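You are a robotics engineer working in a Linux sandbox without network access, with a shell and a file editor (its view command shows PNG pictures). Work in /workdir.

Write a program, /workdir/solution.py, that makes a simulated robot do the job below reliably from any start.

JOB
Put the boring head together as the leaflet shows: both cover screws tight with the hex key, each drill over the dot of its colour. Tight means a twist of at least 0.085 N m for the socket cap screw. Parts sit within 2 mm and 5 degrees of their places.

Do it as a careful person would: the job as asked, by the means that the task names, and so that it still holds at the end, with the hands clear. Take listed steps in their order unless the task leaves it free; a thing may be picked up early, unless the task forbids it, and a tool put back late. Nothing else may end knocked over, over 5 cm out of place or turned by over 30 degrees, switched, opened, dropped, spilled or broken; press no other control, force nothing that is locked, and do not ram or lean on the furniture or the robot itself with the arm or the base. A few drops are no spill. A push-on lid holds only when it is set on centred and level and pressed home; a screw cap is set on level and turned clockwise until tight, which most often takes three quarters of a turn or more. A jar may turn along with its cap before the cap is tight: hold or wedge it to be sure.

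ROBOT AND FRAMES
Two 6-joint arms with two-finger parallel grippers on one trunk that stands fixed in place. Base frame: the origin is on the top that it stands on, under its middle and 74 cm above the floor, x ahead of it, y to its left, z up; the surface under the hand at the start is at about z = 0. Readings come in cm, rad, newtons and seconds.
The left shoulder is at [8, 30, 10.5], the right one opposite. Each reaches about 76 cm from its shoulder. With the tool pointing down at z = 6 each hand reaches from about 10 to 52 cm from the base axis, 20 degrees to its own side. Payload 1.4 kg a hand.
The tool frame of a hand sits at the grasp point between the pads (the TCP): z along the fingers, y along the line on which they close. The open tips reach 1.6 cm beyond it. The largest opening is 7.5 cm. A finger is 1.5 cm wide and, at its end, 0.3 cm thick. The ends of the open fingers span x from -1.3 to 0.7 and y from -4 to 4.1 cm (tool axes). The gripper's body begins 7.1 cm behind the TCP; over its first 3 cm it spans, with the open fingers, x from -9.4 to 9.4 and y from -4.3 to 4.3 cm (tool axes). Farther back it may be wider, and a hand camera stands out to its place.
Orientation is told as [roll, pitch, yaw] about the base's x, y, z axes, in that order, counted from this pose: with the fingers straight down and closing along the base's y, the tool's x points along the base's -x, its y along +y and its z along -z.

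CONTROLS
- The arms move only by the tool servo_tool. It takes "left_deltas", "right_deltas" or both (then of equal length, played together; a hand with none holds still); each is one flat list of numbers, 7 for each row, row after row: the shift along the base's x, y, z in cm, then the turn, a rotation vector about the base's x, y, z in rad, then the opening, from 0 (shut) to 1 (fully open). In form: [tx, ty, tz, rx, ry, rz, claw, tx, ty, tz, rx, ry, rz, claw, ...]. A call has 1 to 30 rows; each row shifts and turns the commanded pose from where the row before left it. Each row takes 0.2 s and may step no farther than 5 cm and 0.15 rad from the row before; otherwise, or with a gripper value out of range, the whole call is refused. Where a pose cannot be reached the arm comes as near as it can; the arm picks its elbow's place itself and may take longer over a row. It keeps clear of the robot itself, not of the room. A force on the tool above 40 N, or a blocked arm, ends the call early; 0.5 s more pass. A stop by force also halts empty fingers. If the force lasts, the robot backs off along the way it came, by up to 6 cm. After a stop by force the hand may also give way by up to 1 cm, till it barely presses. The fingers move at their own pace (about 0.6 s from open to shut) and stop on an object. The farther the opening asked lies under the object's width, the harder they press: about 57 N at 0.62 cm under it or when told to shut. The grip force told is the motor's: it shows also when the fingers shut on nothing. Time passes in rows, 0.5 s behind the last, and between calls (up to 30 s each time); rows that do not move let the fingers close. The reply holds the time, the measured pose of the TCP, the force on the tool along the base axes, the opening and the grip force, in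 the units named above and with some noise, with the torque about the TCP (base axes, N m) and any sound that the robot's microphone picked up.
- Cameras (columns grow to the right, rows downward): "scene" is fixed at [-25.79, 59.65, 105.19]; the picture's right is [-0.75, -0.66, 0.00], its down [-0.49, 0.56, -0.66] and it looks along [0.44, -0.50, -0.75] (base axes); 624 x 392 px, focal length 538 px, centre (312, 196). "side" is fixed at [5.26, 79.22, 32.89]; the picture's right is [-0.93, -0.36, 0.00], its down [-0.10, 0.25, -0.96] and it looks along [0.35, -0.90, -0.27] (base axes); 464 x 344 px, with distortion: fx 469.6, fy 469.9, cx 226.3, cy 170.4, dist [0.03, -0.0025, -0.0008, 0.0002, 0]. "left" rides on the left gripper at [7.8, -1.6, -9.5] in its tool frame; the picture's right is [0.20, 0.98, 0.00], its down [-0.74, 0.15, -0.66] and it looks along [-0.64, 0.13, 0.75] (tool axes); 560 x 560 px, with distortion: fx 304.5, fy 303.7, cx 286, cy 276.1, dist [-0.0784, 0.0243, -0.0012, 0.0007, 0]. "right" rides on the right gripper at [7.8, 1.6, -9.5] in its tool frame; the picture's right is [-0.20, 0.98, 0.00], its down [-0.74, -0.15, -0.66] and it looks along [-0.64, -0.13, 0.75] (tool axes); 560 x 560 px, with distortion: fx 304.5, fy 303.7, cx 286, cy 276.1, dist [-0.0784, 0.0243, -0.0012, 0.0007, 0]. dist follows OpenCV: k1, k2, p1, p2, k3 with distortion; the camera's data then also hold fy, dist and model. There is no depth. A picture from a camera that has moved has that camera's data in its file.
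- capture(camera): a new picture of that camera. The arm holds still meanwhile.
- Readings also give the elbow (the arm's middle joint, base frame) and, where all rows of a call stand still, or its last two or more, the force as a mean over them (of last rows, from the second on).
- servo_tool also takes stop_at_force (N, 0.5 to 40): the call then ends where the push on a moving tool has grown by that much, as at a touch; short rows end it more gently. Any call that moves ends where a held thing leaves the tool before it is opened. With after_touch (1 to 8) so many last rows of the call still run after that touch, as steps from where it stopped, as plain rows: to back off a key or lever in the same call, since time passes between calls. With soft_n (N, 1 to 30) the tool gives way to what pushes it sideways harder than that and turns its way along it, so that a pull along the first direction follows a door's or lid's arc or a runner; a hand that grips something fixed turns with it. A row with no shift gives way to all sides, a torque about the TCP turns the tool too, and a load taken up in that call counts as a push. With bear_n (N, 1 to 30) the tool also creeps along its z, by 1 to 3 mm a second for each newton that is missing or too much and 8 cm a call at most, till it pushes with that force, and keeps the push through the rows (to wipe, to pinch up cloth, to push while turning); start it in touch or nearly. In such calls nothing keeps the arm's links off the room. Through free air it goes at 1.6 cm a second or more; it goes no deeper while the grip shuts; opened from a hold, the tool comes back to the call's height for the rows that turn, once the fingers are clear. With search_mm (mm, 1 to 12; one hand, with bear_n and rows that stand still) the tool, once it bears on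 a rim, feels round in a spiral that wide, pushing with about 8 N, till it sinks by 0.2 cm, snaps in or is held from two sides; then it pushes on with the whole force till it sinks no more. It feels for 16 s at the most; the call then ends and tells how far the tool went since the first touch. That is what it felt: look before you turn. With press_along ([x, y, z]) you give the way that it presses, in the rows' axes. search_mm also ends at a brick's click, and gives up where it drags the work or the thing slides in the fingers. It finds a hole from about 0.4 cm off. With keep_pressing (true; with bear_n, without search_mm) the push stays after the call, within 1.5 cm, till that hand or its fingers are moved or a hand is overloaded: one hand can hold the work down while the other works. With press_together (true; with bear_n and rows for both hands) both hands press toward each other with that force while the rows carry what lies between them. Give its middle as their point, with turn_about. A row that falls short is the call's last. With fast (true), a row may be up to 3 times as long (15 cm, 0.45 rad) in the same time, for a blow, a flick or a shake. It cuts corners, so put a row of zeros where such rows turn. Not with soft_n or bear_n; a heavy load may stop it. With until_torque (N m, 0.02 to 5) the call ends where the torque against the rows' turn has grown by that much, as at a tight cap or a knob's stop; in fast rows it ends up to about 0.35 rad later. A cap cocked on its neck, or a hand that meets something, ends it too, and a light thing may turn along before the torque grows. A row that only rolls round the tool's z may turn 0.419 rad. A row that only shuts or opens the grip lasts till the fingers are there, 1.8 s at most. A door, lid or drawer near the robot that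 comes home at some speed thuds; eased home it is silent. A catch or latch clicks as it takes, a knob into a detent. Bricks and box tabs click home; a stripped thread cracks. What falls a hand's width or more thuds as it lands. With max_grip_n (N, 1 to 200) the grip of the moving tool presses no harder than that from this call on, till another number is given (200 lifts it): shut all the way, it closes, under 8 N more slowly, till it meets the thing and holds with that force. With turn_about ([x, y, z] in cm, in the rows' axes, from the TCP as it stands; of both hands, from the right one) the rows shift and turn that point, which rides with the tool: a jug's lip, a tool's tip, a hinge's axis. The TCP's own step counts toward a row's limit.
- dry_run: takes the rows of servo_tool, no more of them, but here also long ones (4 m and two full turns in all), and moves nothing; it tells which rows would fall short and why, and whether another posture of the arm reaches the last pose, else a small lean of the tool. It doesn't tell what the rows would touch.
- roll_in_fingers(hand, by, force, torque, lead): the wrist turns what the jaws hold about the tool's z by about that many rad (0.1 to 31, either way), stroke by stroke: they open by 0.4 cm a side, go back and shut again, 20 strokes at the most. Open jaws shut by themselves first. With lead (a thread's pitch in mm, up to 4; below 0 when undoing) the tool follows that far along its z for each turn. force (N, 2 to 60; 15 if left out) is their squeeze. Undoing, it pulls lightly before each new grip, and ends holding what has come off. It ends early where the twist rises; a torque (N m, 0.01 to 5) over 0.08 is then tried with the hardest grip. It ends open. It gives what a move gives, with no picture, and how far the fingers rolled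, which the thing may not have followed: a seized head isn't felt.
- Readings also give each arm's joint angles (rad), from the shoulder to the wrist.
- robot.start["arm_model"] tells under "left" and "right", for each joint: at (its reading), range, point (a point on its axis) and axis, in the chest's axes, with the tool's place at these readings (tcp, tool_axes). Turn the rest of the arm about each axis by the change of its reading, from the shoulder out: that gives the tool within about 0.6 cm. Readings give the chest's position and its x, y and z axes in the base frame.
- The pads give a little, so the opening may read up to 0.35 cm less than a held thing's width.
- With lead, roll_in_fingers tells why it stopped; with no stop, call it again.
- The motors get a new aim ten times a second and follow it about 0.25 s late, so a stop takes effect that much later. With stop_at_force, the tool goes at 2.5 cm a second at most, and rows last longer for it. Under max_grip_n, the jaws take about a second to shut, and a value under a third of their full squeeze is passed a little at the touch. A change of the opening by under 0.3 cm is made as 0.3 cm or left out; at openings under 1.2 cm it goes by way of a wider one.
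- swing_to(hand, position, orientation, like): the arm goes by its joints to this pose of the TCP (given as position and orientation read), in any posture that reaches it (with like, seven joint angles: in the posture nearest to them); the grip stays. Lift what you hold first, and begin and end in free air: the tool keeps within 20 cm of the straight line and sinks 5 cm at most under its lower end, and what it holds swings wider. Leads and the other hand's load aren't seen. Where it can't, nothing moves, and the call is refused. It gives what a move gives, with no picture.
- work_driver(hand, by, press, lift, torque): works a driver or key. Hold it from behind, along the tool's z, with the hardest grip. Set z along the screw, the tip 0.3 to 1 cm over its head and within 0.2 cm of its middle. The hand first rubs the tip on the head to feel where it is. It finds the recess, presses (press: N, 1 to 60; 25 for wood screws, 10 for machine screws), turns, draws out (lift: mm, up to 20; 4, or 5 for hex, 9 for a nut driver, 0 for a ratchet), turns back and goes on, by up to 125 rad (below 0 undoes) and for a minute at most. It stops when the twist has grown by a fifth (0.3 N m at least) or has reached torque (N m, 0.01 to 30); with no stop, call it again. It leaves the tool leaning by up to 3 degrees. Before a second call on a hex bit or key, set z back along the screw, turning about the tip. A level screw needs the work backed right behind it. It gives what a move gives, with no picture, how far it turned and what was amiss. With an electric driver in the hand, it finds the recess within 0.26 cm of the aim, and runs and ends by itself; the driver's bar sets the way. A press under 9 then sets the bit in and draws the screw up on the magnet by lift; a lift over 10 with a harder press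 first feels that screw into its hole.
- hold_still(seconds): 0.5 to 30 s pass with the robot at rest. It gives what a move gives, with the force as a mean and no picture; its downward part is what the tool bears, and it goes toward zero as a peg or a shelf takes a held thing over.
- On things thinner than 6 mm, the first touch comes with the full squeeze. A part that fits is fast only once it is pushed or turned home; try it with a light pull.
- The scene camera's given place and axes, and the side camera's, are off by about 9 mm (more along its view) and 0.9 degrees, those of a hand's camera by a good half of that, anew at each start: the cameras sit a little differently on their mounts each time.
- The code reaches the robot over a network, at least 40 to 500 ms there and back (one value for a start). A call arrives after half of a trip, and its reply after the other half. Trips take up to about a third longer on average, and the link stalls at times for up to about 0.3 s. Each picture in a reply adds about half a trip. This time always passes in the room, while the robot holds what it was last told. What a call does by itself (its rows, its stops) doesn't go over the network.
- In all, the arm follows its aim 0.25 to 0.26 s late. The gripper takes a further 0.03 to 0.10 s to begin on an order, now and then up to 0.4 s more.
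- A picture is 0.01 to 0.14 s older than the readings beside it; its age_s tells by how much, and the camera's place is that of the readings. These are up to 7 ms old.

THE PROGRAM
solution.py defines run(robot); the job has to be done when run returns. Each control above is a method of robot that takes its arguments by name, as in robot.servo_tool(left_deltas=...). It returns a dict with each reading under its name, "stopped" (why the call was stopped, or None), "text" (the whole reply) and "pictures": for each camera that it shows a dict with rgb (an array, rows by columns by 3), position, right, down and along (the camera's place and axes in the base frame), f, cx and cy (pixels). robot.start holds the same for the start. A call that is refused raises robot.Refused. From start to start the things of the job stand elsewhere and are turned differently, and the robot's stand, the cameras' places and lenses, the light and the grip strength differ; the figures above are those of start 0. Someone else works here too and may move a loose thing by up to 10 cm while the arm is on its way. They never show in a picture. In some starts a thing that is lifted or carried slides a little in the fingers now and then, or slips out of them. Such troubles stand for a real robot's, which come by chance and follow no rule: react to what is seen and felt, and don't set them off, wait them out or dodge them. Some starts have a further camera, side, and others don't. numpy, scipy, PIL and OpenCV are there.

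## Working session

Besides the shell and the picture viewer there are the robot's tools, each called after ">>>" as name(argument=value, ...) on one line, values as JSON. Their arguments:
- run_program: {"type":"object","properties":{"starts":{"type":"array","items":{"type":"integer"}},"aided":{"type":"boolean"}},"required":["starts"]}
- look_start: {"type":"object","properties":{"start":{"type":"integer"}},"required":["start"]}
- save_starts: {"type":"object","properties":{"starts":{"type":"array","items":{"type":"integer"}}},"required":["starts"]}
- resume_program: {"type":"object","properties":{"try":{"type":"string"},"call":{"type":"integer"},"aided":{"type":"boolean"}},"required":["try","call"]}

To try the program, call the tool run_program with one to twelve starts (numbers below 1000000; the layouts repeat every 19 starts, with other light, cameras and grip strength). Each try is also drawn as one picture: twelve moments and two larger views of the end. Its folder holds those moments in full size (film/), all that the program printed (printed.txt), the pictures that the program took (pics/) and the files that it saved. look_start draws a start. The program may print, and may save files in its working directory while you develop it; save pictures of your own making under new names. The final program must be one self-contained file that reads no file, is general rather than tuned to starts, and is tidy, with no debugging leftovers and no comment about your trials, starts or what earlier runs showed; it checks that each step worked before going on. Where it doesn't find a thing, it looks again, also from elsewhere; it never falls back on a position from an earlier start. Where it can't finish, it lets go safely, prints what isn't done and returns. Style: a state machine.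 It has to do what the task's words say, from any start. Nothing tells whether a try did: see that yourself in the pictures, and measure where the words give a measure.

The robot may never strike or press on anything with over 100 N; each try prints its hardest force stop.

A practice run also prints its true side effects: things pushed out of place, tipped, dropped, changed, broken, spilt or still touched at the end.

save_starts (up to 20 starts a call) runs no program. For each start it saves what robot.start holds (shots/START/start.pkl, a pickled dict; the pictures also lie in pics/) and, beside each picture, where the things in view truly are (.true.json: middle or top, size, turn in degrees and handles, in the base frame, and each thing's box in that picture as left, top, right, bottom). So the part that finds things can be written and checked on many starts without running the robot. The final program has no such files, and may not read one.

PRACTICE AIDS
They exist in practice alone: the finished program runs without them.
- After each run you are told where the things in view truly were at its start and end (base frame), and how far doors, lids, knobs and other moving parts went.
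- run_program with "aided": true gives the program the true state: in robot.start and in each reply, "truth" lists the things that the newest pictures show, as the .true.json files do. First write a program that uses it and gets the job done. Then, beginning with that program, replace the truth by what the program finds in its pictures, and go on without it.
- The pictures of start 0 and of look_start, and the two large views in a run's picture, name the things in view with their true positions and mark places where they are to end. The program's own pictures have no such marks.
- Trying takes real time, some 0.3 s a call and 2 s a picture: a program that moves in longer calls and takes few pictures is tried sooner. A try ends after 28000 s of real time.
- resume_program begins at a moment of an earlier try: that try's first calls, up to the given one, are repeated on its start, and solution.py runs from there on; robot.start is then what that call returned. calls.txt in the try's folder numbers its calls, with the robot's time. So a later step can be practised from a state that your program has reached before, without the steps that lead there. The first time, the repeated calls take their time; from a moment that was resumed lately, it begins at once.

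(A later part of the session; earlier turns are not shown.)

View /workdir/v/a.png

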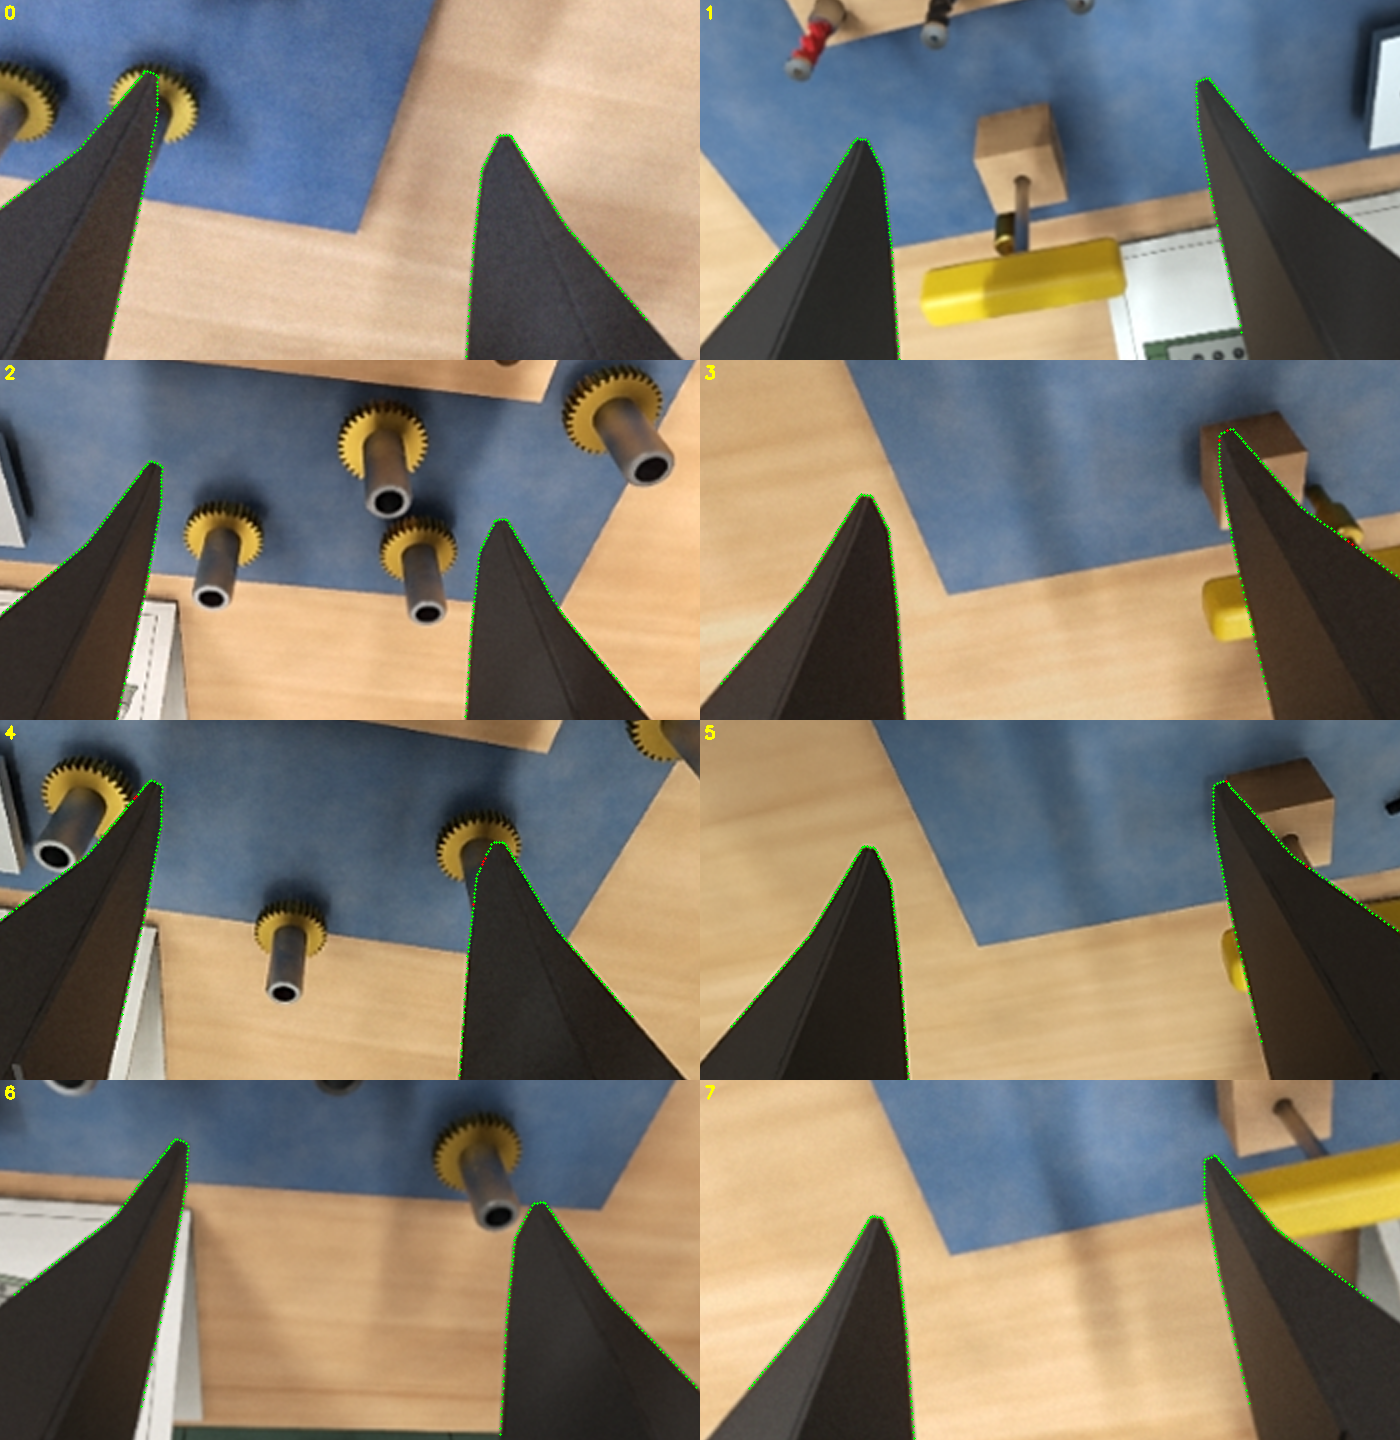

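```bash
cd /workdir; ls; ls src dev runs; cat src/a_geometry.py; cat src/c_vision.py
```

```text
dev
pics
runs
shots
solution.py
src
start0
v
dev:
__pycache__
ba0.py
calib0.py
core.py
dims.pkl
dims.py
fing.py
grip0.py
kin.py
mont.py

runs:
002_start13
003_start0
004_start0
005_start18
005_start3
006_start10
006_start13
006_start15

src:
a_geometry.py
c_vision.py
import math
from dataclasses import dataclass, field

import cv2
import numpy as np
from scipy.optimize import least_squares
from scipy.spatial.transform import Rotation

# ---------------------------------------------------------------------------
# Poses: 4 x 4 matrices, in cm and rad
# ---------------------------------------------------------------------------

UP = np.array([0.0, 0.0, 1.0])


def rx(a):
    c, s = math.cos(a), math.sin(a)
    return np.array([[1, 0, 0], [0, c, -s], [0, s, c]])


def ry(a):
    c, s = math.cos(a), math.sin(a)
    return np.array([[c, 0, s], [0, 1, 0], [-s, 0, c]])


def rz(a):
    c, s = math.cos(a), math.sin(a)
    return np.array([[c, -s, 0], [s, c, 0], [0, 0, 1]])


def rot(vector):
    return cv2.Rodrigues(np.array(vector, float))[0]


def rotvec(R):
    return Rotation.from_matrix(R).as_rotvec()


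def pose(R=None, p=(0, 0, 0)):
    T = np.eye(4)
    if R is not None:
        T[:3, :3] = R
    T[:3, 3] = p
    return T


def shift(x=0.0, y=0.0, z=0.0):
    return pose(None, (x, y, z))


def inv(T):
    return pose(T[:3, :3].T, -T[:3, :3].T @ T[:3, 3])


def apply(T, points):
    return np.asarray(points, float) @ T[:3, :3].T + T[:3, 3]


def unit(v):
    return v / (np.linalg.norm(v, axis=-1, keepdims=True) + 1e-12)


def norm(v):
    return float(np.linalg.norm(v))


def angle(a, b):
    return math.acos(max(-1.0, min(1.0, float(unit(a) @ unit(b)))))


def turn_onto(a, b):
    """The smallest rotation that takes the direction a to the direction b."""
    axis = np.cross(a, b)
    if norm(axis) < 1e-9:
        axis = np.cross(a, (1.0, 0.3, 0.1))
    return rot(unit(axis) * angle(a, b))


def twisted(T, twist, pivot):
    """T shifted by twist[:3] and turned by twist[3:] about the point pivot."""
    R = rot(twist[3:])
    return pose(R, pivot - R @ pivot + twist[:3]) @ T


def difference(A, B):
    """Shift and rotation vector that take the pose B to the pose A."""
    return np.r_[A[:3, 3] - B[:3, 3], rotvec(A[:3, :3] @ B[:3, :3].T)]


# ---------------------------------------------------------------------------
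# Vision: shapes of boxes and rods, fitted to the edges and colours of pictures
# ---------------------------------------------------------------------------

MAT, WOOD, GREEN, BRASS, RED, BLACK, STEEL, WHITE, HOLE, YELLOW, FINGER, BACKGROUND, UNKNOWN = range(13)

# Mean and spread of log(red / blue), log greenness and log brightness, with the mat's tint taken out.
COLOURS = {
    MAT: ((-0.52, 0.00, 0.0), (0.11, 0.05, 0.45)),
    WOOD: ((0.46, 0.00, 0.4), (0.17, 0.06, 0.60)),
    GREEN: ((0.03, 0.28, 0.0), (0.16, 0.09, 0.70)),
    BRASS: ((1.10, 0.30, -0.1), (0.42, 0.17, 0.70)),
    RED: ((1.10, -0.65, -0.4), (0.45, 0.25, 0.60)),
    BLACK: ((-0.03, 0.00, -1.2), (0.20, 0.08, 0.42)),
    STEEL: ((-0.03, 0.00, -0.1), (0.20, 0.06, 0.75)),
    WHITE: ((0.02, 0.00, 0.4), (0.14, 0.06, 0.50)),
    HOLE: ((0.10, 0.00, -1.0), (0.40, 0.12, 0.80)),
    YELLOW: ((1.60, 0.65, 0.2), (0.50, 0.22, 0.50)),
    FINGER: ((0.08, 0.00, -0.8), (0.16, 0.06, 0.42)),
}
QUARTER_TURN = np.array([[0.0, 1.0], [-1.0, 0.0]])
FINGER_OUTLINE = ((-4, 0, -2), (-2, 0, -0.3), (-0.3, 0, 1.6), (0.6, 0, 1.6), (0.6, 0.2, 1.6), (0.75, 0.75, -0.8), (1.0, 2.0, -3.5))
FINGER_OUTLINE_POINTS = (20, 20, 10, 4, 30, 30)
BORDER = 30


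class Picture:
    """A camera's picture without its distortion, with a likelihood map for each material."""

    def __init__(self, data):
        rows, cols = data["rgb"].shape[:2]
        self.f = float(data["f"])
        self.centre = np.array([data["cx"], data["cy"]], float) + BORDER
        given = np.array([[data["f"], 0, data["cx"]], [0, data.get("fy", data["f"]), data["cy"]], [0, 0, 1]], float)
        plain = np.array([[self.f, 0, self.centre[0]], [0, self.f, self.centre[1]], [0, 0, 1]])
        size = (cols + 2 * BORDER, rows + 2 * BORDER)
        mx, my = cv2.initUndistortRectifyMap(given, np.array(data.get("dist", np.zeros(5)), float), None, plain, size, cv2.CV_32FC1)
        mx, my = mx - PIXEL_SHIFT, my - PIXEL_SHIFT
        self.rgb = cv2.remap(data["rgb"].astype(np.float32), mx, my, cv2.INTER_CUBIC, borderMode=cv2.BORDER_REPLICATE).clip(0, 255)
        self.valid = (mx > 2) & (my > 2) & (mx < cols - 3) & (my < rows - 3)
        self.told_pose = pose(np.array([data["right"], data["down"], data["along"]]).T, data["position"])
        self.told_pose[:3, :3] = rot(rotvec(self.told_pose[:3, :3]))
        self.pose = self.told_pose
        self.tint = np.zeros(3)
        self.likelihood = None

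    def classify(self, usual_tint=None):
        """Takes the tint from the mat where enough of it shows, and rates every pixel for each material."""
        r, g, b = cv2.split(np.log(cv2.GaussianBlur(self.rgb, (0, 0), 0.7) + 12))
        colour = np.dstack([r - b, g - (r + b) / 2, (r + g + b) / 3])
        coarse = colour[::4, ::4][self.valid[::4, ::4]]
        mat = coarse[(coarse[:, 0] < -0.3) & (coarse[:, 2] > 4.0) & (abs(coarse[:, 1]) < 0.15)]
        if len(mat) > 300 or (usual_tint is None and len(mat) > 20):
            self.tint = np.median(mat, 0) - COLOURS[MAT][0]
        else:
            self.tint = np.array([0, 0, 4.8]) if usual_tint is None else usual_tint
        self.colour = (colour - self.tint).astype(np.float32)
        self.likelihood = np.full(colour.shape[:2] + (UNKNOWN + 1,), 0.5, np.float32)
        for material, (mean, spread) in COLOURS.items():
            off = (((self.colour - np.float32(mean)) / np.float32(spread)) ** 2).sum(2)
            self.likelihood[:, :, material] = (1 + off / 8) ** -3
        self.likelihood[:, :, BACKGROUND] = (1 - self.likelihood[:, :, FINGER]) ** 4
        return self

    def project(self, points, camera=None):
        local = apply(inv(self.pose if camera is None else camera), points)
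        return local[..., :2] / np.maximum(local[..., 2:], 1e-3) * self.f + self.centre

    def rays(self, pixels):
        flat = (np.asarray(pixels, float) - self.centre) / self.f
        return unit(np.concatenate([flat, np.ones(flat.shape[:-1] + (1,))], -1)) @ self.pose[:3, :3].T

    def on_plane(self, pixels, height):
        rays = self.rays(pixels)
        return self.pose[:3, 3] + rays * ((height - self.pose[2, 3]) / np.minimum(rays[..., 2], -1e-3))[..., None]

    def index(self, pixels):
        rows, cols = self.valid.shape
        return np.rint(pixels[..., 1].clip(0, rows - 1)).astype(int), np.rint(pixels[..., 0].clip(0, cols - 1)).astype(int)

    def shows(self, pixels):
        return self.valid[self.index(pixels)]

    def rate(self, pixels, materials):
        return self.likelihood[self.index(pixels) + (materials,)]


PIXEL_SHIFT = 0.5


def box(x, y, z, material):
    ranges = np.array([x, y, z], float)
    return False, shift(*ranges.mean(1)), np.diff(ranges)[:, 0] / 2, material


def rod(radius, z0, z1, material, at=(0, 0)):
    return True, shift(at[0], at[1], (z0 + z1) / 2), np.array([radius, radius, (z1 - z0) / 2]), material


def disc(radius, centre, material, R=None, layer=1):
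    """A round mark or the mouth of a hole, lying on a face."""
    return True, pose(R, centre), np.array([radius, radius, 0.002 * layer]), material


class Shape:
    """Boxes and rods in one frame: casts rays at them and lists points along their edges."""

    def __init__(self, solids):
        self.solids = solids
        self.round = np.array([s[0] for s in solids])
        self.frames = np.array([s[1] for s in solids])
        self.sizes = np.array([s[2] for s in solids])
        self.materials = np.array([s[3] for s in solids] + [UNKNOWN])
        self._edges = None

    def placed(self, T):
        return [(kind, T @ frame, size, material) for kind, frame, size, material in self.solids]

    def cast(self, origin, rays):
        """For each ray: the distance to the first solid, that solid (-1 for none) and its face."""
        R = self.frames[:, :3, :3]
        o = np.einsum("mi,mij->mj", origin - self.frames[:, :3, 3], R)[:, :, None].astype(np.float32)
        d = (R.transpose(0, 2, 1) @ rays.T).astype(np.float32)
        d[abs(d) < 1e-7] = 1e-7
        half = self.sizes[:, :, None].astype(np.float32) / abs(d)
        enter, leave = -o / d - half, -o / d + half
        k = self.round
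        a = d[k, 0] ** 2 + d[k, 1] ** 2
        middle = -(o[k, 0] * d[k, 0] + o[k, 1] * d[k, 1]) / a
        chord = (self.sizes[k, :1] ** 2 - (o[k, 0] + middle * d[k, 0]) ** 2 - (o[k, 1] + middle * d[k, 1]) ** 2) / a
        chord = np.sign(chord) * np.sqrt(abs(chord))
        enter[k, 0] = enter[k, 1] = middle - chord
        leave[k, 0] = leave[k, 1] = middle + chord
        first = enter.max(1)
        first[(first > leave.min(1)) | (first < 0)] = 1e4
        solid, each = first.argmin(0), np.arange(len(rays))
        distance = first[solid, each]
        return distance, np.where(distance < 1e4, solid, -1), enter[solid, :, each].argmax(1)

    def fixed_edges(self):
        if self._edges is None:
            rows = []
            for k, (is_round, _, size, _) in enumerate(self.solids):
                if is_round:
                    a = np.linspace(0, 2 * math.pi, int(np.clip(size[0] * 45, 16, 60)), endpoint=False)
                    for end in (1, -1)[: 1 + (size[2] > 0.02)]:
                        rows.append(np.c_[np.cos(a), np.sin(a), a * 0 + end, -np.sin(a), np.cos(a), a * 0, a * 0 + k])
                    continue
                for axis in range(3):
                    count = int(min(size[axis] * 2 / 0.3, 90))
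                    for u, v in ((1, 1), (1, -1), (-1, 1), (-1, -1)) * (count > 0):
                        row = np.zeros((count, 7))
                        row[:, axis] = (np.arange(count) + 0.5) * 2 / count - 1
                        row[:, (axis + 1) % 3], row[:, (axis + 2) % 3], row[:, 3 + axis], row[:, 6] = u, v, 1, k
                        rows.append(row)
            self._edges = np.vstack(rows)
        return self._edges

    def edges(self, eye):
        """Points on the edges and on the rods' outlines as seen from eye, with their tangents."""
        rows = [self.fixed_edges()]
        for k in np.flatnonzero(self.round & (self.sizes[:, 2] > 0.1)):
            x, y, _ = apply(inv(self.frames[k]), eye)
            if math.hypot(x, y) > self.sizes[k, 0]:
                count = max(2, int(self.sizes[k, 2] * 2 / 0.09))
                z = (np.arange(count) + 0.5) * 2 / count - 1
                for side in (-1, 1):
                    a = math.atan2(y, x) + side * math.acos(self.sizes[k, 0] / math.hypot(x, y))
                    rows.append(np.c_[z * 0 + math.cos(a), z * 0 + math.sin(a), z, z * 0, z * 0, z * 0 + 1, z * 0 + k])
        self.last_rows = rows = np.vstack(rows)
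        k = rows[:, 6].astype(int)
        R = self.frames[k, :3, :3]
        points = np.einsum("nij,nj->ni", R, rows[:, :3] * self.sizes[k]) + self.frames[k, :3, 3]
        return points, np.einsum("nij,nj->ni", R, rows[:, 3:6])

    def visible_edges(self, picture, T, others):
        """The edge points that stand out clearly in a picture, their normals there and the materials on their two sides."""
        eye = picture.pose[:3, 3]
        points, tangents = self.edges(apply(inv(T), eye))
        world = apply(T, points)
        pixels = picture.project(world)
        along = picture.project(world + 0.01 * tangents @ T[:3, :3].T) - pixels
        keep = np.flatnonzero(picture.shows(pixels) & (np.linalg.norm(along, axis=1) > 0.02))
        scene = Shape(self.placed(T) + list(others))
        depth = np.linalg.norm(world - eye, axis=1)
        keep = keep[scene.cast(eye, unit(world[keep] - eye))[0] > depth[keep] - 0.04]
        across = unit(along[keep]) @ QUARTER_TURN
        probes = pixels[keep] + np.array([-2.2, -0.4, 0.4, 2.2])[:, None, None] * across
        distance, solid, face = (a.reshape(4, -1) for a in scene.cast(eye, picture.rays(probes.reshape(-1, 2))))
        material = scene.materials[solid]
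        look = material * 3 + face
        step = abs(distance[1] - distance[2]) > 0.05 * depth[keep]
        clear = ((look[1] != look[2]) | step) & (look[0] == look[1]) & (look[2] == look[3])
        clear &= (material[1] != UNKNOWN) | (material[2] != UNKNOWN)
        clear &= picture.shows(probes[0]) & picture.shows(probes[3])
        self.last_rows = self.last_rows[keep[clear]]
        return points[keep[clear]], across[clear], material[1:3, clear]


class FingerOutline:
    """The edges of the two fingers that the hand's own camera sees against the background, in the tool frame."""

    def __init__(self, width, corners=None):
        corners = np.array(FINGER_OUTLINE if corners is None else corners)
        steps = np.concatenate([k + (np.arange(n) + 0.5) / n for k, n in enumerate(FINGER_OUTLINE_POINTS)])
        k = steps.astype(int)
        tangents = corners[k + 1] - corners[k]
        points = corners[k] + tangents * (steps - k)[:, None] + (0, width / 2, 0)
        self.points = np.vstack([points, points * (1, -1, 1)])
        self.tangents = np.vstack([tangents, tangents * (-1, 1, -1)])

    def visible_edges(self, picture, T, others):
        world = apply(T, self.points)
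        along = picture.project(world + 0.01 * self.tangents @ T[:3, :3].T) - picture.project(world)
        self.last_rows = None
        return self.points, unit(along) @ QUARTER_TURN, np.array([[BACKGROUND], [FINGER]]).repeat(len(world), 1)


class EdgeMatches:
    """The edge points of a shape that a picture should show, each with the picture's edges near it."""

    def __init__(self, picture, shape, T, others, reach):
        self.picture = picture
        self.points, self.across, self.sides = shape.visible_edges(picture, T, others)
        self.rows = shape.last_rows
        self.pixels = picture.project(apply(T, self.points))
        if len(self.points):
            self.search(reach)

    def search(self, reach):
        """Finds the steps in colour across each edge and rates them by the materials on their two sides."""
        picture = self.picture
        s = np.arange(-reach - 1.5, reach + 1.6, 0.5)
        line = self.pixels[:, None] + s[None, :, None] * self.across[:, None]
        along = self.across[:, None, ::-1] * [1, -1]
        profile = sum(cv2.remap(picture.rgb, (line + k * along).astype(np.float32), None, cv2.INTER_LINEAR) for k in (-1, 0, 1)) / 3
        profile = cv2.GaussianBlur(profile, (5, 1), 0.9)
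        slope = np.linalg.norm(profile[:, 2:] - profile[:, :-2], axis=2)
        before, peak, after = slope[:, :-2], slope[:, 1:-1], slope[:, 2:]
        self.offsets = s[2:-2] + 0.25 * (after - before) / np.maximum(2 * peak - before - after, 1e-3)
        line, side = line[:, 2:-2], 2.0 * self.across[:, None]
        fits = picture.rate(line - side, self.sides[0][:, None]) * picture.rate(line + side, self.sides[1][:, None])
        strength = peak ** 2 / (peak ** 2 + 12.0 ** 2)
        self.weights = ((peak > before) & (peak >= after) & picture.shows(line)) * strength * fits / (fits + 0.02)
        self.offsets[self.weights == 0] = 0

    def pull(self, T, sigma):
        """How far, in pixels, each point has to go to meet its edge, and how sure that is."""
        gone = ((self.picture.project(apply(T, self.points)) - self.pixels) * self.across).sum(1)
        gaps = self.offsets - gone[:, None]
        weights = self.weights * np.exp(-0.5 * (gaps / sigma) ** 2)
        total = weights.sum(1)
        return (weights * gaps).sum(1) / (total + 1e-9), total / (total + 0.15)

    def jacobian(self, T, pivot):
        camera = self.picture.pose
        world = apply(T, self.points)
        local = apply(inv(camera), world)
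        g = np.c_[self.across, -(self.across * local[:, :2]).sum(1) / local[:, 2]] * (self.picture.f / local[:, 2:])
        g = g @ camera[:3, :3].T
        return np.c_[g, np.cross(world - pivot, g)]


@dataclass
class Fit:
    pose: np.ndarray
    covariance: np.ndarray      # of a twist about the fit's pivot
    support: float              # share of the expected edge points that were found
    count: int                  # number of expected edge points
    strain: float               # distance from the first guess, in its standard deviations
    matches: list


def fit_edges(shape, guess, freedom, pivot, pictures, others=(), sigmas=(4.0, 2.0, 1.0)):
    """Moves a shape until its edges lie on those of the pictures.

    The columns of freedom are the twists about pivot that it may make, each one standard deviation long.
    """
    x, T = np.zeros(freedom.shape[1]), guess
    information, matches = np.eye(len(x)), []
    for sigma in sigmas:
        matches = [EdgeMatches(p, shape, T, others, math.ceil(2.5 * sigma + 1)) for p in pictures]
        matches = [m for m in matches if len(m.points)]
        for _ in range(6):
            information, gradient = np.eye(len(x)), -x
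            for m in matches:
                gaps, sure = m.pull(T, sigma)
                J = m.jacobian(T, pivot + (freedom @ x)[:3]) @ freedom
                sure = sure / (sigma ** 2 * (0.5 + sure.sum() / 150))
                information = information + J.T @ (J * sure[:, None])
                gradient = gradient + J.T @ (gaps * sure)
            x = x + np.linalg.solve(information, gradient)
            T = twisted(guess, freedom @ x, pivot)
    sure = np.concatenate([m.pull(T, 0.7)[1] for m in matches] + [np.zeros(0)])
    support = float(sure.sum() / max(len(sure), 1))
    return Fit(T, freedom @ np.linalg.inv(information) @ freedom.T, support, len(sure), norm(x), matches)


def fit_colours(shape, guess, freedom, pivot, picture, others=(), seed=0):
    """Rough search for the pose at which the faces of a shape lie on their colours in a picture."""
    rows, cols = picture.valid.shape
    grid = np.mgrid[-40:cols + 40:6, -40:rows + 40:6].reshape(2, -1).T
    rays, eye = picture.rays(grid), picture.pose[:3, 3]
    scene = Shape(shape.placed(guess) + list(others))
    distance, solid, _ = scene.cast(eye, rays)
    keep = (solid < len(shape.solids)) & (scene.materials[solid] != UNKNOWN)
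    points, materials = (eye + rays * distance[:, None])[keep], scene.materials[solid[keep]]
    if len(points) < 50:
        return guess
    random = np.random.default_rng(seed)
    keep = random.random(len(points)) < np.where(materials <= WOOD, 600, 250) / np.bincount(materials)[materials]
    points, materials = (points[keep] - pivot).astype(np.float32), materials[keep]
    rating = np.minimum(np.log(picture.likelihood + 0.03) - math.log(0.2), 0)
    rating[~picture.valid] = -0.15
    rating = cv2.GaussianBlur(rating, (0, 0), 2.0)
    back = picture.pose[:3, :3].T
    mean, spread = np.zeros(freedom.shape[1]), np.eye(freedom.shape[1])
    for _ in range(16):
        trials = random.multivariate_normal(mean, spread, 400)
        twists = trials @ freedom.T
        turns = (back @ Rotation.from_rotvec(twists[:, 3:]).as_matrix()).astype(np.float32)
        local = points @ turns.transpose(0, 2, 1) + ((twists[:, :3] + pivot - eye) @ back.T)[:, None].astype(np.float32)
        pixels = local[..., :2] / np.maximum(local[..., 2:], 1e-3) * np.float32(picture.f) + picture.centre.astype(np.float32)
        scores = rating[picture.index(pixels) + (materials,)].sum(1) - 1.5 * (trials ** 2).sum(1)
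        best = trials[np.argsort(scores)[-50:]]
        spread = 0.85 * (best - mean).T @ (best - mean) / len(best) + 0.15 * spread
        mean = best.mean(0)
    return twisted(guess, freedom @ mean, pivot)
```

```bash
cd /workdir; cat dev/kin.py; cat dev/core.py; cat dev/mont.py; cat dev/dims.py
```

```text
import numpy as np, cv2, math
DOWN = np.diag([-1.0, 1.0, -1.0])
SHOULDER = {"left": np.array([6.0, 30.0, 10.51]), "right": np.array([6.0, -30.0, 10.51])}
UPPER, FORE, FORE_BEND, WRIST = 26.4, 25.23, 0.240, 7.4
WRIST_IN_TOOL = np.array([-4.4, 0.0, -16.62])
LOW = np.array([-2.5, -1.536, 0.035, -1.536, -1.536, -2.059])
HIGH = np.array([2.5, 2.059, 3.054, 1.536, 1.536, 2.059])
def rx(a):
    c, s = math.cos(a), math.sin(a); return np.array([[1, 0, 0], [0, c, -s], [0, s, c]])
def ry(a):
    c, s = math.cos(a), math.sin(a); return np.array([[c, 0, s], [0, 1, 0], [-s, 0, c]])
def rz(a):
    c, s = math.cos(a), math.sin(a); return np.array([[c, -s, 0], [s, c, 0], [0, 0, 1]])
def rot(v): return cv2.Rodrigues(np.asarray(v, float))[0]
def rotvec(R):
    from scipy.spatial.transform import Rotation
    return Rotation.from_matrix(R).as_rotvec()
def pose(R, p):
    T = np.eye(4); T[:3, :3] = R; T[:3, 3] = p; return T
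def inv(T): return pose(T[:3, :3].T, -T[:3, :3].T @ T[:3, 3])
def fk(hand, q):
    a2, a3, th = q[1], q[1] + q[2] - FORE_BEND, q[1] + q[2] + q[3] - math.pi
    r = 2 + UPPER * math.sin(a2) + FORE * math.sin(a3) - WRIST * math.sin(th)
    z = UPPER * math.cos(a2) + FORE * math.cos(a3) - WRIST * math.cos(th)
    R = rz(q[0]) @ ry(th) @ rx(q[4]) @ rz(q[5]) @ DOWN
    return pose(R, SHOULDER[hand] + [r * math.cos(q[0]), r * math.sin(q[0]), z] - R @ WRIST_IN_TOOL)
def ik(hand, T):
    w = T[:3, 3] + T[:3, :3] @ WRIST_IN_TOOL - SHOULDER[hand]
    az = math.atan2(w[1], w[0])
    M = rz(-az) @ T[:3, :3] @ DOWN
    th, be, ga = math.atan2(M[0, 2], M[2, 2]), -math.asin(max(-1, min(1, M[1, 2]))), math.atan2(M[1, 0], M[1, 1])
    r, z = math.hypot(w[0], w[1]) - 2 + WRIST * math.sin(th), w[2] + WRIST * math.cos(th)
    c = (r * r + z * z - UPPER ** 2 - FORE ** 2) / (2 * UPPER * FORE)
    if abs(c) > 1: return None
    e = math.acos(c)
    q2 = math.atan2(r, z) - math.atan2(FORE * math.sin(e), UPPER + FORE * c)
    q3 = e + FORE_BEND
    return np.array([az, q2, q3, th + math.pi - q2 - q3, be, ga])
def margin(q): return -1 if q is None else min((q - LOW).min(), (HIGH - q).min(), q[2] - FORE_BEND - 0.1)
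def read_pose(r, h):
    a = r[h + "_orientation"]
    return pose(rz(a[2]) @ ry(a[1]) @ rx(a[0]) @ DOWN, r[h + "_position"])
def read_q(r, h):
    j = r[h + "_joint angles"]; s = 1 if h == "left" else -1
    return np.array([-s * j[0], j[1], j[3], j[4], s * (j[5] - math.pi / 2), s * j[6]])
def tool(p, yaw=0, tilt=0, side=0):
    "tilt>0: fingers point away from the camera side"
    return pose(rz(yaw) @ ry(-tilt) @ rx(side) @ DOWN, p)
class Arm:
    def __init__(s, robot, h, log):
        s.robot, s.h, s.log = robot, h, log; s.r = robot.start; s.claw = 1.0; s.cmd = s.T
    @property
    def T(s): return read_pose(s.r, s.h)
    def rows(s, Ts):
        out = []; c = s.cmd
        for T in Ts:
            out += list(T[:3, 3] - c[:3, 3]) + list(rotvec(T[:3, :3] @ c[:3, :3].T)) + [s.claw]; c = T
        s.cmd = c
        return [float(x) for x in out]
    def send(s, Ts, **kw):
        for i in range(0, len(Ts), 30):
            s.r = s.robot.servo_tool(**{s.h + "_deltas": s.rows(Ts[i:i + 30])}, **kw)
            s.log.append(dict(kind='move', h=s.h, cmd=s.cmd, r={k: v for k, v in s.r.items() if k != 'pictures'}))
            ex = [l for l in s.r['text'].split('\n') if 'reach' in l or 'short' in l]
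            if ex or s.r['stopped']: print('  !!', s.r['stopped'], ex)
    def joint(s, T, step=3.5):
        q0, q1 = ik(s.h, s.cmd), ik(s.h, T)
        assert margin(q1) > 0, (q1,)
        for n in range(1, 200):
            Ts = [fk(s.h, q0 + (q1 - q0) * k / n) for k in range(n + 1)]
            if all(np.linalg.norm(a[:3, 3] - b[:3, 3]) < step and np.linalg.norm(rotvec(a[:3, :3] @ b[:3, :3].T)) < 0.14 for a, b in zip(Ts, Ts[1:])): break
        s.send(Ts[1:])
    def line(s, T, step=3.0, **kw):
        d, w = T[:3, 3] - s.cmd[:3, 3], rotvec(T[:3, :3] @ s.cmd[:3, :3].T)
        n = max(1, math.ceil(np.linalg.norm(d) / step), math.ceil(np.linalg.norm(w) / 0.14))
        s.send([pose(rot(w * k / n) @ s.cmd[:3, :3], s.cmd[:3, 3] + d * k / n) for k in range(1, n + 1)], **kw)
    def err(s):
        return np.r_[s.T[:3, 3] - s.cmd[:3, 3], np.degrees(rotvec(s.T[:3, :3] @ s.cmd[:3, :3].T))].round(2)
import glob,pickle,sys,os,time
for _f in sorted(glob.glob('/workdir/src/[a-y]_*.py')):
    exec(compile(open(_f).read(),_f,'exec'),globals())
np.set_printoptions(precision=2,suppress=True,linewidth=170)
from mont import mont
def overlay(pic,fits,scale=1,crop=None):
    im=cv2.resize(pic.rgb[:,:,::-1].astype(np.uint8),None,fx=scale,fy=scale,interpolation=cv2.INTER_CUBIC)
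    for fit in fits:
        for m in fit.matches:
            if m.picture is not pic: continue
            px=pic.project(apply(fit.pose,m.points)); s=m.pull(fit.pose,0.7)[1]
            for p,w in zip(px,s):
                c=tuple(np.rint((p+0.5)*scale-0.5).astype(int)); cv2.circle(im,c,0 if scale<2 else 1,(0,255,0) if w>0.4 else (0,0,255),-1)
    if crop is not None: x0,y0,x1,y1=[int(max(0,c)*scale) for c in crop]; im=im[y0:y1,x0:x1]
    return im
import sys,cv2,numpy as np
def mont(ims,cols,out,scale=1,labels=None):
    ims=[cv2.resize(i,None,fx=scale,fy=scale,interpolation=cv2.INTER_CUBIC if scale>1 else cv2.INTER_AREA) if scale!=1 else i.copy() for i in ims]
    H=max(i.shape[0] for i in ims);W=max(i.shape[1] for i in ims)
    rows=(len(ims)+cols-1)//cols
    M=np.zeros((rows*H,cols*W,3),np.uint8)
    for k,i in enumerate(ims):
        cv2.putText(i,str(labels[k] if labels else k),(4,18),0,0.55,(0,255,255),2)
        M[k//cols*H:k//cols*H+i.shape[0],k%cols*W:k%cols*W+i.shape[1]]=i
    cv2.imwrite(out,M)
from core import *
D0=dict(bx=16,by0=-41.5,by1=38.5,bz=0.9, gx=3.8,gy0=-16.2,gy1=13.2,gz=1.4, hx=2.8,hy=12.5,hz=4.1, px=1.85,py=9.85,pz=3.2, kx=1.6,ky0=-15.7,kz=4.0,pin=-14.1,pinr=0.42,
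 sy=11.1,sr=0.3,br=0.42,bR=0.68,dz=2.9,dr=0.55,ly=9.6,lh=0.75,
 cx=10.8,cy=0,cyaw=0.0175,cw=2.7,cl=12.5,cz0=1.8,cz1=2.6,cr=0.78,csr=0.33,
 rx0=-6.6,rx1=3.5,ry0=17.0,ry1=32.6,rz=2.2,rr=0.45, dx0=-4,dx1=3.5,dy0=-33.3,dy1=-21.5,dh=2.5,
 kbx=10.5,kby=-27,kbw=1.3,kbz=3.5, pbx=-9.8,pby=-6.7,pbw=1.25,pbz=2.4,pbr=0.43, sbx=-9.9,sby=3,sbw=1.2,sbl=3.6,sbz=2.3,sbh=2.2,sbr=0.32,fy0=-20,fy1=17,fh=26,fa=0.5,fx=17.5)
def kit(D):
    d=type('D',(),D)
    pm=lambda a:(-a,a)
    S=[box((-24,19),(-52,50),(-1,0),WOOD),box(pm(d.bx),(d.by0,d.by1),(d.bz-0.01,d.bz),MAT),box(pm(d.bx),(d.by0,d.by1),(0,d.bz-0.01),WOOD),
    box(pm(d.gx),(d.gy0,d.gy1),(d.bz,d.gz),GREEN),box(pm(d.kx),(d.ky0,-d.hy),(d.gz,d.kz),GREEN),disc(d.pinr,(0,d.pin,d.kz),HOLE),
    box(pm(d.hx),pm(d.hy),(d.gz,d.pz),STEEL),box((-d.hx,-d.px),pm(d.hy),(d.pz,d.hz),STEEL),box((d.px,d.hx),pm(d.hy),(d.pz,d.hz),STEEL),
    box(pm(d.px),(d.py,d.hy),(d.pz,d.hz),STEEL),box(pm(d.px),(-d.hy,-d.py),(d.pz,d.hz),STEEL),
    box((-d.hx-0.002,-d.hx),pm(d.ly),(d.dz-d.lh,d.dz+d.lh),WHITE)]
    for k in range(6):
        y=8-3.2*k
        S+=[disc(d.bR,(0,y,d.pz),BRASS),disc(d.br,(0,y,d.pz),HOLE,layer=2),disc(d.dr,(-d.hx,y,d.dz),(RED,BLACK)[k%2],ry(-math.pi/2),2)]
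    S+=[disc(d.sr,(0,s*d.sy,d.hz),HOLE) for s in (-1,1)]
    C=[box(pm(d.cw),pm(d.cl),(d.cz0,d.cz1),STEEL)]+[disc(d.cr,(0,8-3.2*k,d.cz1),HOLE) for k in range(6)]+[disc(d.csr,(0,s*d.sy,d.cz1),HOLE) for s in (-1,1)]
    S+=Shape(C).placed(pose(rz(d.cyaw),(d.cx,d.cy,0)))
    S+=[box((d.rx0,d.rx1),(d.ry0,d.ry1),(d.bz,d.rz),WOOD)]+[disc(d.rr,(x,y,d.rz),HOLE) for x in (-4.6,2.0) for y in (18.6,24.8,31)]
    S+=[box((d.dx0,d.dx1),(d.dy0,d.dy1),(d.bz,d.dh),WOOD)]
    S+=[box((d.kbx-d.kbw,d.kbx+d.kbw),(d.kby-d.kbw,d.kby+d.kbw),(d.bz,d.kbz),WOOD)]
    S+=[box((d.pbx-d.pbw,d.pbx+d.pbw),(d.pby-d.pbw,d.pby+d.pbw),(d.bz,d.pbz),WOOD),disc(d.pbr,(d.pbx,d.pby,d.pbz),HOLE)]
    S+=[box((d.sbx-d.sbw,d.sbx+d.sbw),(d.sby-d.sbl,d.sby+d.sbl),(d.bz,d.sbz),WOOD)]+[disc(d.sbr,(d.sbx,d.sby+s*d.sbh,d.sbz),HOLE) for s in (-1,1)]
    S+=Shape([box((0,0.3),(d.fy0,d.fy1),(0,d.fh),WHITE)]).placed(pose(ry(d.fa),(d.fx,0,0.15)))
    return Shape(S)
def darkmask(p):
    m=(p.colour[:,:,2]<-0.55)&(abs(p.colour[:,:,0])<0.3)
    m=cv2.morphologyEx(m.astype(np.uint8),cv2.MORPH_OPEN,np.ones((3,3)))
    p.valid[440:]=False
    hull=np.array([[60,420],[240,243],[252,250],[225,440]]),np.array([[385,440],[400,283],[420,275],[560,440]])
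    return
def load(runs):
    P=[]
    for run,o in runs:
        for e in pickle.load(open(f'../runs/{run}/log.pkl','rb')):
            if e['kind']=='pic' and e['cam']==e['h']:
                p=Picture(e['pic']).classify(); p.e=e; p.run=run; p.base=shift(*o); p.pose=inv(p.base)@p.told_pose
                m=np.ones(p.valid.shape,np.uint8)
                for poly in ({'left':[[[20,390],[205,210],[226,215],[190,400],[190,560],[0,560]],[[360,560],[365,300],[378,240],[400,245],[520,400],[560,560]]],
                             'right':[[[90,400],[200,248],[222,252],[235,400],[235,560],[0,560]],[[420,560],[410,400],[362,220],[385,218],[560,370],[560,560]]]}[e['h']]):
                    cv2.fillPoly(m,[np.array(poly)+30],0)
                m[450:]=0; p.valid&=m>0
                P.append(p)
    return P
def locate(p,K,wide=True):
    eye=p.pose[:3,3]
    if wide:
        T=fit_colours(K,np.eye(4),np.diag([1,1,1,.06,.06,.06]),eye,p); p.pose=inv(T)@p.pose
    f=fit_edges(K,np.eye(4),np.diag([1,1,1,.05,.05,.05]),p.pose[:3,3],[p],sigmas=(6,3,2,1) if wide else (2,1))
    p.pose=inv(f.pose)@p.pose; f.pose=np.eye(4); p.fit=f
    return f
def bundle(P,D,model,fixed=(),T=lambda p:np.eye(4)):
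    keys=[k for k in D if k not in fixed]; K=model(D); Ks=[model({**D,k:D[k]+1e-3}) for k in keys]
    H=np.eye(len(keys))*1.0; g=np.zeros(len(keys)); res=[]
    for p in P:
        m=EdgeMatches(p,K,np.eye(4),[],5); gaps,w=m.pull(np.eye(4),1.2); Jp=m.jacobian(np.eye(4),p.pose[:3,3]); k=m.rows[:,6].astype(int)
        Jd=np.array([((np.einsum('nij,nj->ni',S.frames[k,:3,:3],m.rows[:,:3]*S.sizes[k])+S.frames[k,:3,3]-m.points)*Jp[:,:3]).sum(1)/1e-3 for S in Ks]).T
        A=np.linalg.inv(Jp.T@(Jp*w[:,None])+np.eye(6)); B=Jp.T@(Jd*w[:,None])
        H+=Jd.T@(Jd*w[:,None])-B.T@A@B; g+=Jd.T@(gaps*w)-B.T@A@(Jp.T@(gaps*w)); res.append(np.sqrt((gaps**2*w).sum()/w.sum()))
    dx=np.linalg.solve(H,g)
    return {**D,**{k:D[k]+np.clip(1.3*x,-.15,.15) for k,x in zip(keys,dx)}},np.mean(res)
if __name__=='__main__':
    P=load([('005_start3',(32.5,5,0)),('005_start18',(32.5,5,0))])
    P=[p for i,p in enumerate(P) if i%21 not in (19,)]
    D={**D0,**pickle.load(open('dims.pkl','rb'))[0]}; K=kit(D); t=time.time()
    for p in P: locate(p,K)
    print(time.time()-t,np.array([p.fit.support for p in P]))
    for it in range(3):
        D,r=bundle([p for p in P if p.fit.support>0.6],D,kit,fixed=('hz',)); K=kit(D)
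        for p in P: locate(p,K,False)
        print(it,round(r,3),np.mean([p.fit.support for p in P]).round(3))
    print({k:round(float(v),3) for k,v in D.items()}); print(np.array([p.fit.support for p in P]))
    pickle.dump((D,[(p.run,p.e['h'],p.told_pose,p.base@p.pose,p.e['r'],p.fit.support,p.fit.covariance) for p in P]),open('dims.pkl','wb'))
    mont([overlay(p,[p.fit],crop=(0,0,620,450)) for p in [P[i] for i in (0,2,4,5,6,7,13,14,17)]],3,'../v/a.png')
```

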